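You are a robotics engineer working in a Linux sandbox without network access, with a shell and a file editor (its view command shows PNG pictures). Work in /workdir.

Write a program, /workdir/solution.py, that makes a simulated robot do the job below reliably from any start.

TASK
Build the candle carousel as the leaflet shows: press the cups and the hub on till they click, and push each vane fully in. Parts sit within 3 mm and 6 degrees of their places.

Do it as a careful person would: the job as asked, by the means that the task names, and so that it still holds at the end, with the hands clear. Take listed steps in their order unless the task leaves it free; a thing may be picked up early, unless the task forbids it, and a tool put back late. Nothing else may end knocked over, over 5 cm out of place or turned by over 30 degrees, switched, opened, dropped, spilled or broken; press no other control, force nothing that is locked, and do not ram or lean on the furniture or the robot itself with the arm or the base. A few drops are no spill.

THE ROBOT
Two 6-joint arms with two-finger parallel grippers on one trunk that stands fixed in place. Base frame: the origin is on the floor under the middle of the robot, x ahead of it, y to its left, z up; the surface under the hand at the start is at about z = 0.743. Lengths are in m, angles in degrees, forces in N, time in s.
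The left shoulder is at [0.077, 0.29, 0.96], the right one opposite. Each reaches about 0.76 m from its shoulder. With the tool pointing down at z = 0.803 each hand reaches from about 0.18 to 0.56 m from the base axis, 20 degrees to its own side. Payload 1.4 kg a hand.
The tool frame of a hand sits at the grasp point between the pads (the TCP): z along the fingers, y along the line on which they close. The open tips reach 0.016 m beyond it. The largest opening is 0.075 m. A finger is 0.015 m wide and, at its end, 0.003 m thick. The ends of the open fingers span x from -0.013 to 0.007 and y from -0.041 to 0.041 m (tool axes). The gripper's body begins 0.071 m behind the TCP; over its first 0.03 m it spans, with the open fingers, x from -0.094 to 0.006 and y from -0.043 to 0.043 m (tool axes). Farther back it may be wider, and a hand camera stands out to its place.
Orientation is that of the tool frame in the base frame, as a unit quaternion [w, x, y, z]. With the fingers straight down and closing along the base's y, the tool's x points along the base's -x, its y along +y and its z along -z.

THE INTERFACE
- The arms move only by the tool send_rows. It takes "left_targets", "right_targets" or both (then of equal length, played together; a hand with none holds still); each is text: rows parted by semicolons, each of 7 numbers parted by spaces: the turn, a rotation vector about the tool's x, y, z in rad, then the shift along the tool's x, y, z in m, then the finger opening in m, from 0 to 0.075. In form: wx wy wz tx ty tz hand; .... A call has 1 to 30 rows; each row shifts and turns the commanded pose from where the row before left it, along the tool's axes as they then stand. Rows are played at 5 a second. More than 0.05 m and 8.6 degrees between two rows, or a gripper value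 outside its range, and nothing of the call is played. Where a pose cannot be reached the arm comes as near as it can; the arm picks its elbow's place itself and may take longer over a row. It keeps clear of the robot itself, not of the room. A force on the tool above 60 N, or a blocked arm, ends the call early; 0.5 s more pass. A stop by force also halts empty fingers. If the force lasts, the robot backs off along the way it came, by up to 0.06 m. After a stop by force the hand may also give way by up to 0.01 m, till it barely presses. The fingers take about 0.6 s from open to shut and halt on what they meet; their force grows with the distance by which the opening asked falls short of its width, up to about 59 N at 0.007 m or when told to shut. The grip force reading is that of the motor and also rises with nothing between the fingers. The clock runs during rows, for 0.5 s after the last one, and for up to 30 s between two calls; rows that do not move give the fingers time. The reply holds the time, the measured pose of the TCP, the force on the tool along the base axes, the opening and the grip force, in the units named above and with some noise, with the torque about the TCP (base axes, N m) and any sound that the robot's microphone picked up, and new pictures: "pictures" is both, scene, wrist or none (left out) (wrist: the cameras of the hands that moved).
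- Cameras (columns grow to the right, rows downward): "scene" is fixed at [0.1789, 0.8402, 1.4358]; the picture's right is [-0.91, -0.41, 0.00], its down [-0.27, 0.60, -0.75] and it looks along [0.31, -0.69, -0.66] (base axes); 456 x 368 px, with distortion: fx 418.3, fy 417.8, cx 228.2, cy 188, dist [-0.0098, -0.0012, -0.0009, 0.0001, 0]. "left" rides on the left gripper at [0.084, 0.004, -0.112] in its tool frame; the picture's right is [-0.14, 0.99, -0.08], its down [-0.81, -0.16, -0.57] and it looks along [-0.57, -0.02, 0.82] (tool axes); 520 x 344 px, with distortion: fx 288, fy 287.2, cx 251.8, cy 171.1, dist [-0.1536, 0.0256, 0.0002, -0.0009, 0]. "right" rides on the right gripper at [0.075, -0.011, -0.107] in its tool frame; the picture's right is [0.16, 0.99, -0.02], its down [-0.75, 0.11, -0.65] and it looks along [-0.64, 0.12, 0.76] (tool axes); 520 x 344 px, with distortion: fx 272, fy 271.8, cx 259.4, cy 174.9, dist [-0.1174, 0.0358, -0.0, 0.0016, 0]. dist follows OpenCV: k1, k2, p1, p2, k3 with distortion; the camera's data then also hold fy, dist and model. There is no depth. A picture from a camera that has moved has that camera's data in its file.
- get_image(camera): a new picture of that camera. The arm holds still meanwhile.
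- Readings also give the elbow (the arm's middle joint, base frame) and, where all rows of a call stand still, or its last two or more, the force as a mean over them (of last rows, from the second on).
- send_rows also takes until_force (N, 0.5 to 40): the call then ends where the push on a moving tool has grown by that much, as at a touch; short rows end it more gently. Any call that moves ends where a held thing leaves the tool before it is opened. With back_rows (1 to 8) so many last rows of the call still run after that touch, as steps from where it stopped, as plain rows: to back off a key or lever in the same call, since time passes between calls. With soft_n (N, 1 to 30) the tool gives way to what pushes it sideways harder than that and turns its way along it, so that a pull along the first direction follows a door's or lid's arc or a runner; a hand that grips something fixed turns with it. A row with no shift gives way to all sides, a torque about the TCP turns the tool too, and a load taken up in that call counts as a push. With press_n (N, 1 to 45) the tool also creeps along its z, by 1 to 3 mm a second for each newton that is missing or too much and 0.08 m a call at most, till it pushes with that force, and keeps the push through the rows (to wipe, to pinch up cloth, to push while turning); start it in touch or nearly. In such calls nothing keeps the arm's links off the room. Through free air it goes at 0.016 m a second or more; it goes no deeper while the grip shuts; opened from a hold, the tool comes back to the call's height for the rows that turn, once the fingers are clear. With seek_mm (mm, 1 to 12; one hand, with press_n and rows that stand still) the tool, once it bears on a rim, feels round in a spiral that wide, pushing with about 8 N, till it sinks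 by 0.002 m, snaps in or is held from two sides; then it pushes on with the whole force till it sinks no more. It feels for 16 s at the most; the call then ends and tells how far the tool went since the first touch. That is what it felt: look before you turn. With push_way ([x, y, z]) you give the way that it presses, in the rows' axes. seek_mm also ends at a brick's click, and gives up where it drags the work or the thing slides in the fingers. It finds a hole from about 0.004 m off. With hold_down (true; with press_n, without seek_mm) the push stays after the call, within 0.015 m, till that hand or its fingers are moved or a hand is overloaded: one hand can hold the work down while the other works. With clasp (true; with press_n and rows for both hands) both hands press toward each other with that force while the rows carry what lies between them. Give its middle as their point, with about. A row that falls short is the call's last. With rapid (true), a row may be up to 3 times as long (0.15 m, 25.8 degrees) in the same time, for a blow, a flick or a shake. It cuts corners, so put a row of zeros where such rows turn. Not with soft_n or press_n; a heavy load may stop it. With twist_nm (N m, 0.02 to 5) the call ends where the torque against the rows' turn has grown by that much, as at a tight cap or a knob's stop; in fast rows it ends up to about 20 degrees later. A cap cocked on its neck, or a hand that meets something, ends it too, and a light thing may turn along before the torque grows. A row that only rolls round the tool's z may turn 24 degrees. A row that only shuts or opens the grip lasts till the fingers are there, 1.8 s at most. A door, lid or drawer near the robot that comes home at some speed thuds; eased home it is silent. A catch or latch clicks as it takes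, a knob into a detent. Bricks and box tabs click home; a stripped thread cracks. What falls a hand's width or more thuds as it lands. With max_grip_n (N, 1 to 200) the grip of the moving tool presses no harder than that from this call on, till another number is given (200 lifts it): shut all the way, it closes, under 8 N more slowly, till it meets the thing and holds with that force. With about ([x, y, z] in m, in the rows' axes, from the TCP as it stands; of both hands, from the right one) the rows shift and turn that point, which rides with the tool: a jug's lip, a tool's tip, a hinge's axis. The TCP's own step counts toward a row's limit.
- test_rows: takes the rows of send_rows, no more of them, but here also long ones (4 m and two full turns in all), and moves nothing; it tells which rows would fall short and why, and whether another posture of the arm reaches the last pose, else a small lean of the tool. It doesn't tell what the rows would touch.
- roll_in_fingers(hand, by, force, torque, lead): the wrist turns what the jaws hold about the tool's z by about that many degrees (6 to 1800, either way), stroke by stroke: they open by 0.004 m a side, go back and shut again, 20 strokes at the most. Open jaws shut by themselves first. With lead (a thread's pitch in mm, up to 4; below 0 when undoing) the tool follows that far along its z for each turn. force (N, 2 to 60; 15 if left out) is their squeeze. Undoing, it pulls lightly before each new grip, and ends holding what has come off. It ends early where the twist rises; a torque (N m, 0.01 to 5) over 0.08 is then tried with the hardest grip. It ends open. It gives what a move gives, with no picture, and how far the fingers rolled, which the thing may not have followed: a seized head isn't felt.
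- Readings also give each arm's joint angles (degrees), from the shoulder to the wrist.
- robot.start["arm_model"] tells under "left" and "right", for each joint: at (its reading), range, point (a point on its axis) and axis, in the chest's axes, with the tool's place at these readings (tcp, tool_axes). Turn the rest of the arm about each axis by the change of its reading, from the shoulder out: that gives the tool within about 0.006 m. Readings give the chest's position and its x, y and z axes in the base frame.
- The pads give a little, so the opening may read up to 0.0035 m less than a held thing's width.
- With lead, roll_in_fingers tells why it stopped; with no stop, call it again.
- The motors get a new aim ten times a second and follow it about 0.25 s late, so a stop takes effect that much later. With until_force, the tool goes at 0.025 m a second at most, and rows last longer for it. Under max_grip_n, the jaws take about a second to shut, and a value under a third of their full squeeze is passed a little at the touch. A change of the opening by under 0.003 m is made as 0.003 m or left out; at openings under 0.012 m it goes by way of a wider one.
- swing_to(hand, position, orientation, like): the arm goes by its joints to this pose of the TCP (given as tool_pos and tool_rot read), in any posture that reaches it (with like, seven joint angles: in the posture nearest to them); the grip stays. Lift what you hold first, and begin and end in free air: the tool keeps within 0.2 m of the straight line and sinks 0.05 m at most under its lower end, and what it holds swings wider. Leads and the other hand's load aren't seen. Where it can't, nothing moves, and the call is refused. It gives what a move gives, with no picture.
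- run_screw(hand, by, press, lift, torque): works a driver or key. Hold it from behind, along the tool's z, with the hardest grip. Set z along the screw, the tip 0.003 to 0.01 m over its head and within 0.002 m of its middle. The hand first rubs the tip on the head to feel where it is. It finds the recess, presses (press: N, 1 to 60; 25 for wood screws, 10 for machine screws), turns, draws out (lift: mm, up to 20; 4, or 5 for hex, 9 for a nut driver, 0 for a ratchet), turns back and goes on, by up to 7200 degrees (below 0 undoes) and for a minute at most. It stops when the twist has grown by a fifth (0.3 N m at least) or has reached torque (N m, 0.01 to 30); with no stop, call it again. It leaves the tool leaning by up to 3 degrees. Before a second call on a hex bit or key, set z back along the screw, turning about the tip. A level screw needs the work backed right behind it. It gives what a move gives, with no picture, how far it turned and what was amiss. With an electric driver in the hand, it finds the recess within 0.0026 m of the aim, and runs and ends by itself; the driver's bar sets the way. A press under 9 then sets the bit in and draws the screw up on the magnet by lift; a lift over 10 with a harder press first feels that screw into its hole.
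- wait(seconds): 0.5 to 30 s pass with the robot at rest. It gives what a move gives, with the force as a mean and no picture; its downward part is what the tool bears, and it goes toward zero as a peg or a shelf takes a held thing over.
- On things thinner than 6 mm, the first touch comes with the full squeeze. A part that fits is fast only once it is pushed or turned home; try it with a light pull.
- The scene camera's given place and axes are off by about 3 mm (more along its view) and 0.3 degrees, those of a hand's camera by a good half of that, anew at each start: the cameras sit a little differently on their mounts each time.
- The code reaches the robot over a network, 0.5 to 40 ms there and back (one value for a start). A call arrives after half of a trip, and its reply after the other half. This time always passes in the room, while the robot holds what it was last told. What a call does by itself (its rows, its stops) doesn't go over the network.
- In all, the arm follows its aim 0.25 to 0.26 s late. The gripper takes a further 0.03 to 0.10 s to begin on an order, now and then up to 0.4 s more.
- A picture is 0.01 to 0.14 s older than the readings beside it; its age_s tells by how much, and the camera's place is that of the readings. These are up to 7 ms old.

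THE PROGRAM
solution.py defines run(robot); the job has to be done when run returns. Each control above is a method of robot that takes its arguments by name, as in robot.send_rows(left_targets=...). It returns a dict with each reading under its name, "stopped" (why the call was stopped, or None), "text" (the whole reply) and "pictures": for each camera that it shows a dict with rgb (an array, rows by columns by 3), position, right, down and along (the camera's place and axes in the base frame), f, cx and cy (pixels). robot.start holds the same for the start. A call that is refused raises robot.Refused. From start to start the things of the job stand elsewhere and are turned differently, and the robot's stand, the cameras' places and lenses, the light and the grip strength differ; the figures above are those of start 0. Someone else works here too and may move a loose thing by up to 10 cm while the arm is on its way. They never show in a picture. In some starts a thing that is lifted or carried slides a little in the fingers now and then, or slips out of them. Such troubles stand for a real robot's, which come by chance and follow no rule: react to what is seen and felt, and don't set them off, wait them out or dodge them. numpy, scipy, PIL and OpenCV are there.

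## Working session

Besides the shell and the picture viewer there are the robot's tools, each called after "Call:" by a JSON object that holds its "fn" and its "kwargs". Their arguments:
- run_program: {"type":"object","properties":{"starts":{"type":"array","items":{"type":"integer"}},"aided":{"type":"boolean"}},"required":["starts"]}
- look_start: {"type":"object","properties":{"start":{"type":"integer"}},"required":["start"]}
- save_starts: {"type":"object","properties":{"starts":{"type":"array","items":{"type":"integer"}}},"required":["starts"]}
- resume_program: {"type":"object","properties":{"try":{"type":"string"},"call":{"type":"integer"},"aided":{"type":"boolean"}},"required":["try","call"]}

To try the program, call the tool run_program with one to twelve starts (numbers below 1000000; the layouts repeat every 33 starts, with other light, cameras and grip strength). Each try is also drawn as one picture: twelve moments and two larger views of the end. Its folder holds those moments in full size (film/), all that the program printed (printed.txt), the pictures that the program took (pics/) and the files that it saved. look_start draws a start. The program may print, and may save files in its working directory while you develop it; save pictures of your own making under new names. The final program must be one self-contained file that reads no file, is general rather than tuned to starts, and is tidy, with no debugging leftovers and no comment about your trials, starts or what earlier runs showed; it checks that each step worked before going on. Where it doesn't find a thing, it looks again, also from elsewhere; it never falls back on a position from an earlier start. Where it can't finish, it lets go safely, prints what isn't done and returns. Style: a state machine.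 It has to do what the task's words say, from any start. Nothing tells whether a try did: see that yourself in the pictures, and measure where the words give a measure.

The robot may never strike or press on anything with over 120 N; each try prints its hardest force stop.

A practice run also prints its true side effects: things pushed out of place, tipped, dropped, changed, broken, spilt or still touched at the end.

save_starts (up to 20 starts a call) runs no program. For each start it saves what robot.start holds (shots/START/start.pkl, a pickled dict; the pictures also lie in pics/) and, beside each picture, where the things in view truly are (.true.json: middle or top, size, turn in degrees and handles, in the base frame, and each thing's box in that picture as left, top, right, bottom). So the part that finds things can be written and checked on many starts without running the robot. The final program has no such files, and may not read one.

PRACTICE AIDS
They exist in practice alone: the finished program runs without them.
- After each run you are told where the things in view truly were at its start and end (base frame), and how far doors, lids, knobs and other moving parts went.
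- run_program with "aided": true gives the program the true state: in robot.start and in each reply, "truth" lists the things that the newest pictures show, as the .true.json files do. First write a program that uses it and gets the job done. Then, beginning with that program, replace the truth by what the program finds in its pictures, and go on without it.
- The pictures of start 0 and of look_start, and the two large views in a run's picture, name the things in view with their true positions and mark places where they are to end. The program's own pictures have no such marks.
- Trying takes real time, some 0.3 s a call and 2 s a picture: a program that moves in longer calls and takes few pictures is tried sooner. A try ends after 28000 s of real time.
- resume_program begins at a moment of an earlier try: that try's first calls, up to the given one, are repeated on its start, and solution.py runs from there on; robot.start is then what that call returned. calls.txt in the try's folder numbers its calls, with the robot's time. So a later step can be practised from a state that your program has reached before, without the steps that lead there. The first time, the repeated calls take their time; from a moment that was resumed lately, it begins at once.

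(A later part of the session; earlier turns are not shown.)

```bash
cd /workdir && cat src/e_plan.py src/f_find.py
```

```text
# ---------------------------------------------------------------------------
# Finding free ways for an arm.
# ---------------------------------------------------------------------------

BODY_SECTIONS = [((-1, -1), (0.125, 0.95)), ((-1, 0.74), (0.175, 0.86))]
ARM_GAP = 22 * MM
ROOMY = 25 * MM


class NoWay(Setback):
    """An arm found no free way, and has not moved."""


class Space:
    """The room that one arm has, with given finger width and load, among things and the other arm.

    Where there is no other way, all gaps may be counted as wider by a little, the daring.
    """

    def __init__(self, arm, floor, cruise, parts, clutter, other_postures, daring):
        self.arm, self.floor, self.cruise, self.parts, self.daring = arm, floor, cruise, parts, daring
        things = np.concatenate([clutter] + [part.skin() for part in parts])
        voxels = np.floor(things / (7 * MM)) @ (1, 1e3, 1e6)
        self.fine, self.coarse = (cKDTree(cloud, balanced_tree=False) for cloud in (things, things[np.unique(voxels, return_index=True)[1]]))
        centres, radii = map(np.concatenate, zip(*map(arm.other.balls_at, other_postures)))
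        self.other = [(cKDTree(centres[radii == radius]), radius + ARM_GAP) for radius in set(radii)]
        self.other_box = centres.min(0) - 0.13, centres.max(0) + 0.13
        self.load(max(arm.width, arm.opening), arm.held, arm.hold)

    def load(self, width, part=None, hold=None):
        self.links, self.centres, self.radii = self.arm.balls(width)
        return self.add(carry(hold, SKINS[part.kind][::len(SKINS[part.kind]) // 250] * part.scale)) if part else self

    def add(self, points):
        """Let further points ride with the tool."""
        self.links, self.radii = np.r_[self.links, [6] * len(points)], np.r_[self.radii, [0] * len(points)]
        self.centres = np.r_[self.centres, points]
        return self

    def _spread(self, postures):
        """Where the balls are, and how far their centres are from the robot's trunk and the arm's own upper half."""
        links = self.arm.calibration.frames(postures)
        centres = np.empty((len(links), len(self.links), 3))
        for link in np.unique(self.links):
            mine = self.links == link
            centres[:, mine] = self.centres[mine] @ links[:, link, :3, :3].transpose(0, 2, 1) + links[:, None, link, :3, 3]
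        upper = (centres - links[:, None, 1, :3, 3]) @ links[:, 1, :3, :3]
        upper[..., 2] -= np.clip(upper[..., 2], 0, LINKS[1, 2])
        own = [length(upper) - 55 * MM] + [length(centres[..., ::2] - centres[..., ::2].clip(*box)) for box in BODY_SECTIONS]
        return centres, np.where(self.links == 6, np.min(own, 0), np.inf)

    def allows(self, aims):
        """Whether the motors may be aimed at these postures."""
        return joint_margin(aims).min() > 0 and (self._spread(aims)[1] > self.radii).all()

    def gaps(self, postures, enough=ROOMY):
        """How far the arm is from touching anything in each posture, as far as that is less than enough."""
        centres, own = self._spread(postures)
        gaps = np.minimum(centres[..., 2] - self.floor, own)
        thin, close = np.broadcast_to(self.radii < 5 * MM, gaps.shape), (centres == centres.clip(*self.other_box)).all(2)
        checks = [(self.fine, 0, thin, MM), (self.coarse, MM, ~thin, 0.04)] + [(*cloud, close, 0.04) for cloud in self.other]
        for tree, extra, chosen, largest in checks:
            if chosen.any():
                gaps[chosen] = np.minimum(gaps[chosen], tree.query(centres[chosen], distance_upper_bound=enough + extra + largest)[0] - extra)
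        return np.minimum((gaps - self.radii).min(1) + self.daring, enough)

    def gap(self, *poses, enough=ROOMY):
        postures, margins = self.arm.calibration.posture(np.array(poses))
        return self.gaps(postures, enough).min() if margins.min() > 2 * DEG else -1.0

    def hidden(self, points, tool):
        """The share of the points that parts hide from the hand's camera."""
        return np.any([part.hides(points, carry(tool, self.arm.lens)) for part in self.parts], 0).mean()

    def lowness(self, postures):
        """How far the hand or its load is below the height at which it should travel."""
        tools, mine = self.arm.calibration.frames(postures)[:, 6, 2], self.links == 6
        return np.maximum(self.cruise - tools[:, 3] - (tools[:, :3] @ self.centres[mine].T - self.radii[mine]).min(1), 0)

    def above(self, tool, height):
        """A pose of the tool that is up to this much higher, with a free straight way to it."""
        inward, need = unit((shoulder(self.arm.side) - tool[:3, 3]) * (1, 1, 0)), min(self.gap(tool) - MM, 5 * MM)
        for share, back in itertools.product((1, 0.6, 0.3), (0, 0.4, 0.8)):
            higher = nudged(tool, share * height * (EZ + back * inward))
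            if self.arm.reaches(higher) and self.gap(*line(tool, higher, 0.012)[1:]) > need:
                return higher
        return tool

    def route(self, start, goal):
        """Postures, one a row, that lead from start to goal; near both, the way may be as narrow and low as it is there."""
        def distance(a, b):
            return length((a - b) * (0.45, 0.45, 0.35, 0.22, 0.17, 0.12))

        def steps(a, b, stride):
            return np.linspace(a, b, int(distance(a, b) / stride) + 2)[1:]

        def free(a, b):
            postures = steps(a, b, 0.015)
            away = np.c_[distance(postures, start), distance(postures, goal)]
            need = np.minimum((end_gaps + 0.12 * care * away).min(1), ROOMY * care) - 2 * MM
            batches = np.array_split(random.permutation(len(postures)), len(postures) // 8 + 1)
            return ((self.lowness(postures) < np.maximum(end_lows - (care - 0.6) * away, 0).max(1) + 0.02).all()
                    and all((self.gaps(postures[batch]) > need[batch]).all() for batch in batches))

        end_gaps, end_lows, care = self.gaps([start, goal]), self.lowness([start, goal]), 1.0
        random = np.random.default_rng(0)
        trees, way = [[[start]], [[goal]]], [start, goal] if free(start, goal) else None
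        for n in range(0 if way else 1500):
            care = max(1 - n / 1000, 0.35)
            mine, theirs = trees[n % 2], trees[1 - n % 2]
            lure = start + (goal - start) * random.random()
            lure[1:3] += ((-10 * DEG, 0) - lure[1:3]) * random.random()
            lure = np.clip(lure + random.normal(0, min(5 + n / 10, 30) * DEG, 6), JOINT_LOW + 8 * DEG, JOINT_HIGH - 8 * DEG)
            branch = mine[distance(np.array([branch[-1] for branch in mine]), lure).argmin()]
            via = steps(branch[-1], lure, random.uniform(0.03, 0.2))[0]
            if abs(via[1:4].sum() - 60 * DEG) < 90 * DEG and via[2] > -60 * DEG and free(branch[-1], via):
                mine.append(branch + [via])
                rest = theirs[distance(np.array([branch[-1] for branch in theirs]), via).argmin()]
                if free(via, rest[-1]):
                    way = (mine[-1] + rest[::-1])[::-1 if n % 2 else 1]
                    break
        if way is None:
            raise NoWay(f"no free way for the {self.arm.side} arm")
        for i in range(len(way) - 2, 0, -1):
            if free(way[i - 1], way[i + 1]):
                del way[i]
        return np.concatenate([steps(a, b, 0.03) for a, b in zip(way, way[1:])])


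# ---------------------------------------------------------------------------
# Finding parts: pictures are laid onto levels above the table, where only
# the colours and edges that truly lie at that height agree between them.
# ---------------------------------------------------------------------------

CELL = 2 * MM
RAIL_HEIGHT = 14 * MM
RAILS = np.array([23, 83]) * MM


class Overview:
    def __init__(self, views, low=(0.14, -0.66), high=(0.86, 0.74)):
        self.views, self.low = views, np.array(low)
        self.coarse = np.ceil((np.array(high) - low) / (4 * CELL)).astype(int)
        self.levels = {}

    def level(self, height):
        """Edges (their direction doubled, as complex numbers) at a height, and how red, green and brassy it is there."""
        if height not in self.levels:
            cells = (np.moveaxis(np.indices(self.coarse), 0, -1) * 4 + 1.5) * CELL + self.low
            points = np.dstack([cells, np.full(self.coarse, height)])
            sums, total = 0, 0.3
            for view in self.views:
                near = np.minimum(0.4 / length(points - view.eye), 1) ** 3 * unit(view.eye - points)[..., 2]
                sight = cv2.resize(np.dstack([view.project(points), near]).astype(np.float32), None, fx=4, fy=4)
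                colour = sample(view.colour, sight[..., :2])
                weight = sight[..., 2] * (sample(view.free, sight[..., :2]) > 7)
                down, across = np.gradient(colour, axis=(0, 1))
                edges = ((down + 1j * across) ** 2).sum(2)
                sums = sums + weight * np.array([edges / (abs(edges) + 60), np.clip(redness(colour) / 0.15 - 2.2, 0, 1),
                                                 np.clip(greenness(colour) / 0.1 - 0.5, 0, 1), np.clip(yellowness(colour) / 0.12 - 1, 0, 1)])
                total = total + weight
            self.levels[height] = sums / total
        return self.levels[height][0], *self.levels[height][1:].real

    def outline_votes(self, corners, height, blur=0.6):
        """How well a flat outline lies on edges, for each place of its origin."""
        half = int(length(corners).max() / CELL + 3 * blur) + 2
        kernel = np.zeros((2 * half + 1,) * 2, complex)
        for a, b in zip(corners, np.roll(corners, -1, 0)):
            cells = np.round(half - np.linspace(a, b, 100)[:, :2] / CELL).astype(int)
            np.add.at(kernel, tuple(cells.T), -np.exp(-2j * heading(b - a)) * length(b - a))
        kernel = ndimage.gaussian_filter(kernel / abs(kernel).sum(), blur)
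        return signal.fftconvolve(self.level(height)[0], kernel, "same").real

    def guesses(self, kind, floor, scale, lying=False):
        """Places at which a part of this kind may stand or lie at this height, the likeliest first."""
        def circle(radius, height, blur=0.6):
            return self.outline_votes(turned((radius, 0)) * MM * scale, floor + height * MM * scale, blur)

        def colour(channel, *heights):
            votes = [ndimage.gaussian_filter(self.level(floor + height * MM * scale)[channel], 2.5) for height in heights]
            return np.min(votes, 0)

        yaws = None
        if kind == "vane":
            outline = np.array([(x, y, 0) for x, y in (TAB + BLADE)[::2] + (TAB + BLADE)[::-2]]) * MM * scale
            turns = np.arange(0, 360, 5) * DEG
            votes = np.array([self.outline_votes(carry(turn(EZ, a), outline), floor + 4 * MM, 0.9) for a in turns], np.float32)
            votes, yaws, floor = votes.max(0), turns[votes.argmax(0)], floor + 2 * MM
        elif lying:
            votes = {"cup": lambda: circle(16, 14, 1.2) * colour(3, 14) * 1.5,
                     "candle": lambda: ndimage.gaussian_filter(colour(1, 9), 7) * 2,
                     "fir": lambda: ndimage.gaussian_filter(colour(2, 12), 4),
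                     "hub": lambda: colour(1, 36)}[kind]()
        else:
            votes = {"foot": lambda: np.max([circle(radius, 14, 1.5) for radius in range(102, 124, 3)], 0),
                     "cup": lambda: (circle(18, 14) + circle(10, 28)) * colour(3, 14) / 2,
                     "spindle": lambda: circle(62, 8),
                     "candle": lambda: colour(1, 14, 28, 42),
                     "fir": lambda: colour(2, 28, 42),
                     "hub": lambda: colour(1, 42) - 0.5 * colour(1, 8)}[kind]()
        peaks = np.argwhere((votes == ndimage.maximum_filter(votes, 15)) & (votes > 0.08))
        return [pose([*(self.low + peak * CELL), floor], EZ * (0 if yaws is None else yaws[tuple(peak)]))
                for peak in peaks[np.argsort(-votes[tuple(peaks.T)])]]


def find_turn(part, views, others=()):
    """Turn the foot, spindle or hub about its axis so that its studs, pegs or faces lie as the pictures show."""
    if part.kind == "hub":
        tries = [Part("hub", part.pose @ turn(EZ, a * DEG), part.scale) for a in (0, 15, 30, -15)]
        scores = [fit({hub: freedoms((2, 2, 1), (0, 0, 5))}, views, others)[0] for hub in tries]
        part.pose = tries[np.argmax(scores)].pose
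    elif part.kind in ("foot", "spindle"):
        pins = (STUDS if part.kind == "foot" else PEGS) + (0, 0, 4)
        turns = np.arange(-180 / len(pins), 180 / len(pins)) * DEG
        points = part.point([carry(turn(EZ, a), pins * MM) for a in turns]).reshape(-1, 3)
        votes = np.zeros(len(turns))
        for view in views:
            pixels = view.project(points)
            seen = sample(view.free, pixels) > 5
            for other in others:
                seen &= ~other.hides(points, view.eye)
            brass = np.where(seen, yellowness(sample(view.colour, pixels)), 1.0).reshape(len(turns), -1).T.ravel()
            brass = ndimage.white_tophat(brass, 15 if part.kind == "foot" else 25, mode="wrap")
            votes += (np.minimum(brass, 0.2).reshape(len(pins), -1).T * seen.reshape(len(turns), -1)).sum(1)
        part.pose = part.pose @ turn(EZ, turns[ndimage.gaussian_filter1d(votes, 1.5, mode="wrap").argmax()])


def likeness(kind, at, scale, views, others=()):
    """How well the pictures show a part of this kind in about this pose, from 0 to 1."""
    return fit({Part(kind, at, scale): freedoms((1, 1, 1), (1, 1, 1))}, views, others)[0]


def turn_by_rider(part, seat, views, others):
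    """Turn the part so that the seat comes under the rider that shows best on its circle. Tells whether one showed."""
    radius = length((seat.pose[:3, 3] - part.place)[:2])
    circle = part.pose @ turn(EZ, np.arange(0, 2 * np.pi, 12 * MM / radius)) @ inverse(part.pose) @ seat.pose
    riders = [Part(seat.kind, at, part.scale) for at in circle]
    scores = [fit({rider: freedoms((1, 4, 1), axes=rider.pose[:3, :3])}, views, others)[0] for rider in riders]
    if max(scores) > 0.42:
        angle = heading(riders[np.argmax(scores)].place - part.place) - heading(seat.pose[:3, 3] - part.place)
        part.pose = part.pose @ turn(EZ, wrap(angle, 2 * np.pi / FITTINGS[seat.kind].count))
    return max(scores) > 0.42


def follow_turn(part, views, others):
    """Find the turn of a part that carries others; their places tell its like sides apart."""
    others = [other for other in others if other not in part.family()]
    seats = [seat for seat in part.seats if len(FITTINGS[seat.kind].places) > 1]
    taken = np.array([seat.part is not None for seat in seats])
    if part.kind == "hub" or not taken.any() or not turn_by_rider(part, seats[0], views, [part, *others]):
        find_turn(part, views, others)
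    if 0 < taken.sum() < len(seats):
        shown = np.array([likeness(seat.kind, seat.pose, part.scale, views, [part, *others]) for seat in seats])
        merits = [np.roll(taken, k) @ np.maximum(shown, 0.3) + 0.15 * (k == 0) for k in range(len(seats))]
        part.pose = part.pose @ turn(EZ, np.argmax(merits) * 2 * np.pi / len(seats))


def nearest_views(views, place, count=7):
    seeing = [view for view in views if sample(view.free, view.project(place + ring([0, 2, 4], 0.01))).max() > 8]
    return sorted(seeing, key=lambda view: length(view.eye - place))[:count]


def overlap(part, others):
    tree = cKDTree(part.skin()[::5, :2])
    return any((tree.query(other.skin()[::9, :2], distance_upper_bound=3 * MM)[0] < 1).mean() > 0.3
               or (cKDTree(other.skin()[::3, :2]).query(part.middle()[:2])[0] < 4 * MM) for other in others)


def find_standing(kind, count, overview, floor, scale, known):
    """Up to count parts of a kind that stand at this height, apart from the known things."""
    found = []
    doubt = freedoms((6, 6, 7), growth=0.04) if scale is None else freedoms((2, 2, 1.5), (0, 0, 2 * (kind == "vane")))
    guesses = (Part(kind, at, scale or 1.0) for at in overview.guesses(kind, floor, scale or 1.0))
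    for part in itertools.islice((part for part in guesses if not overlap(part, known)), count + 4):
        views = nearest_views(overview.views, part.middle())
        if kind != "hub":
            fit({part: doubt}, views, known)
        find_turn(part, views, known)
        found.append((fit({part: freedoms((1, 1, 1), (0, 0, 2), 0.01 * (scale is None))}, views, known)[0], part))
    chosen = []
    for score, part in sorted(found, key=lambda pair: -pair[0]):
        if score > 0.42 and len(chosen) < count and not overlap(part, chosen):
            chosen.append(part)
    return chosen


def find_strayed(kind, overview, floor, scale, known, seats):
    """Where a part may have come to rest, in any of its ways, on the table, on other things or in a seat; the likeliest first."""
    def apart(part, others):
        return all(length((other.middle() - part.middle())[:2]) > 16 * MM for other in others if other.kind == kind)

    def possible(part):
        depths = [floor - part.skin()[:, 2].min(), *map(part.depth_of, known), *(other.depth_of(part) for other in known)]
        return max(depths) < 6.5 * MM or any(length(part.place - seat.pose[:3, 3]) < 20 * MM for seat in seats)

    def score(part, count, *doubts):
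        views = nearest_views(overview.views, part.middle(), count)
        shares = [fit({part: freedoms([doubt] * 3, [2 * doubt] * 3)}, views, known)[0] for doubt in doubts]
        return shares[-1] * (len(views) > 1 and apart(part, known))

    tries = [Part(kind, nudged(seat.pose, out * seat.outward), scale) for seat in seats for out in (0, 10 * MM)]
    for height, tilt in itertools.product(floor + np.array([0, 16, 32]) * MM, RESTING_TILTS[kind]):
        rest = resting_pose(kind, tilt * DEG, scale) if tilt else np.eye(4)
        places = (at for at in overview.guesses(kind, height, scale, tilt > 0) if apart(Part(kind, at @ rest, scale), known))
        yaws = np.arange(0, 360, 30) if tilt % 180 else (0, 20, 40) if kind == "hub" else (0,)
        tries += [Part(kind, at @ turn(EZ, yaw * DEG) @ rest, scale) for at in itertools.islice(places, 4) for yaw in yaws]
    tries.sort(key=lambda part: -score(part, 3, 4))
    found = []
    for share, part in sorted(((score(part, 6, 3, 1), part) for part in tries[:10]), key=lambda pair: -pair[0]):
        if share > 0.42 and apart(part, found) and possible(part):
            if tilt_of(part.pose) < 6 * DEG:
                part.pose = pose(part.middle(), EZ * heading(part.pose[:3, 0])) @ pose(-SKINS[kind].mean(0) * scale)
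            found.append(part)
    return found


def creep_of(vane):
    """How far a fitted vane is from where it rests when fully in; its seat is where it gets under a push."""
    return max(vane.seat.way_left(vane) - 1.5 * MM, 0)


def follow_creep(vane, views, others):
    """Find how far a fitted vane has crept out of its slot; it droops the more, the farther. Tells how well it shows."""
    seat, across = vane.seat, np.cross(EZ, vane.seat.outward)
    tries = [Part("vane", nudged(seat.pose, out * MM * seat.outward, across / (23 - out)), vane.scale) for out in (0, 4, 8, 12)]
    others = [other for other in others if other is not vane]
    shares = [fit({trial: freedoms((2.5, 1, 1), (2, 2, 2), axes=seat.pose[:3, :3])}, views, others)[0] for trial in tries]
    vane.pose = tries[np.argmax(shares)].pose
    return max(shares)
```

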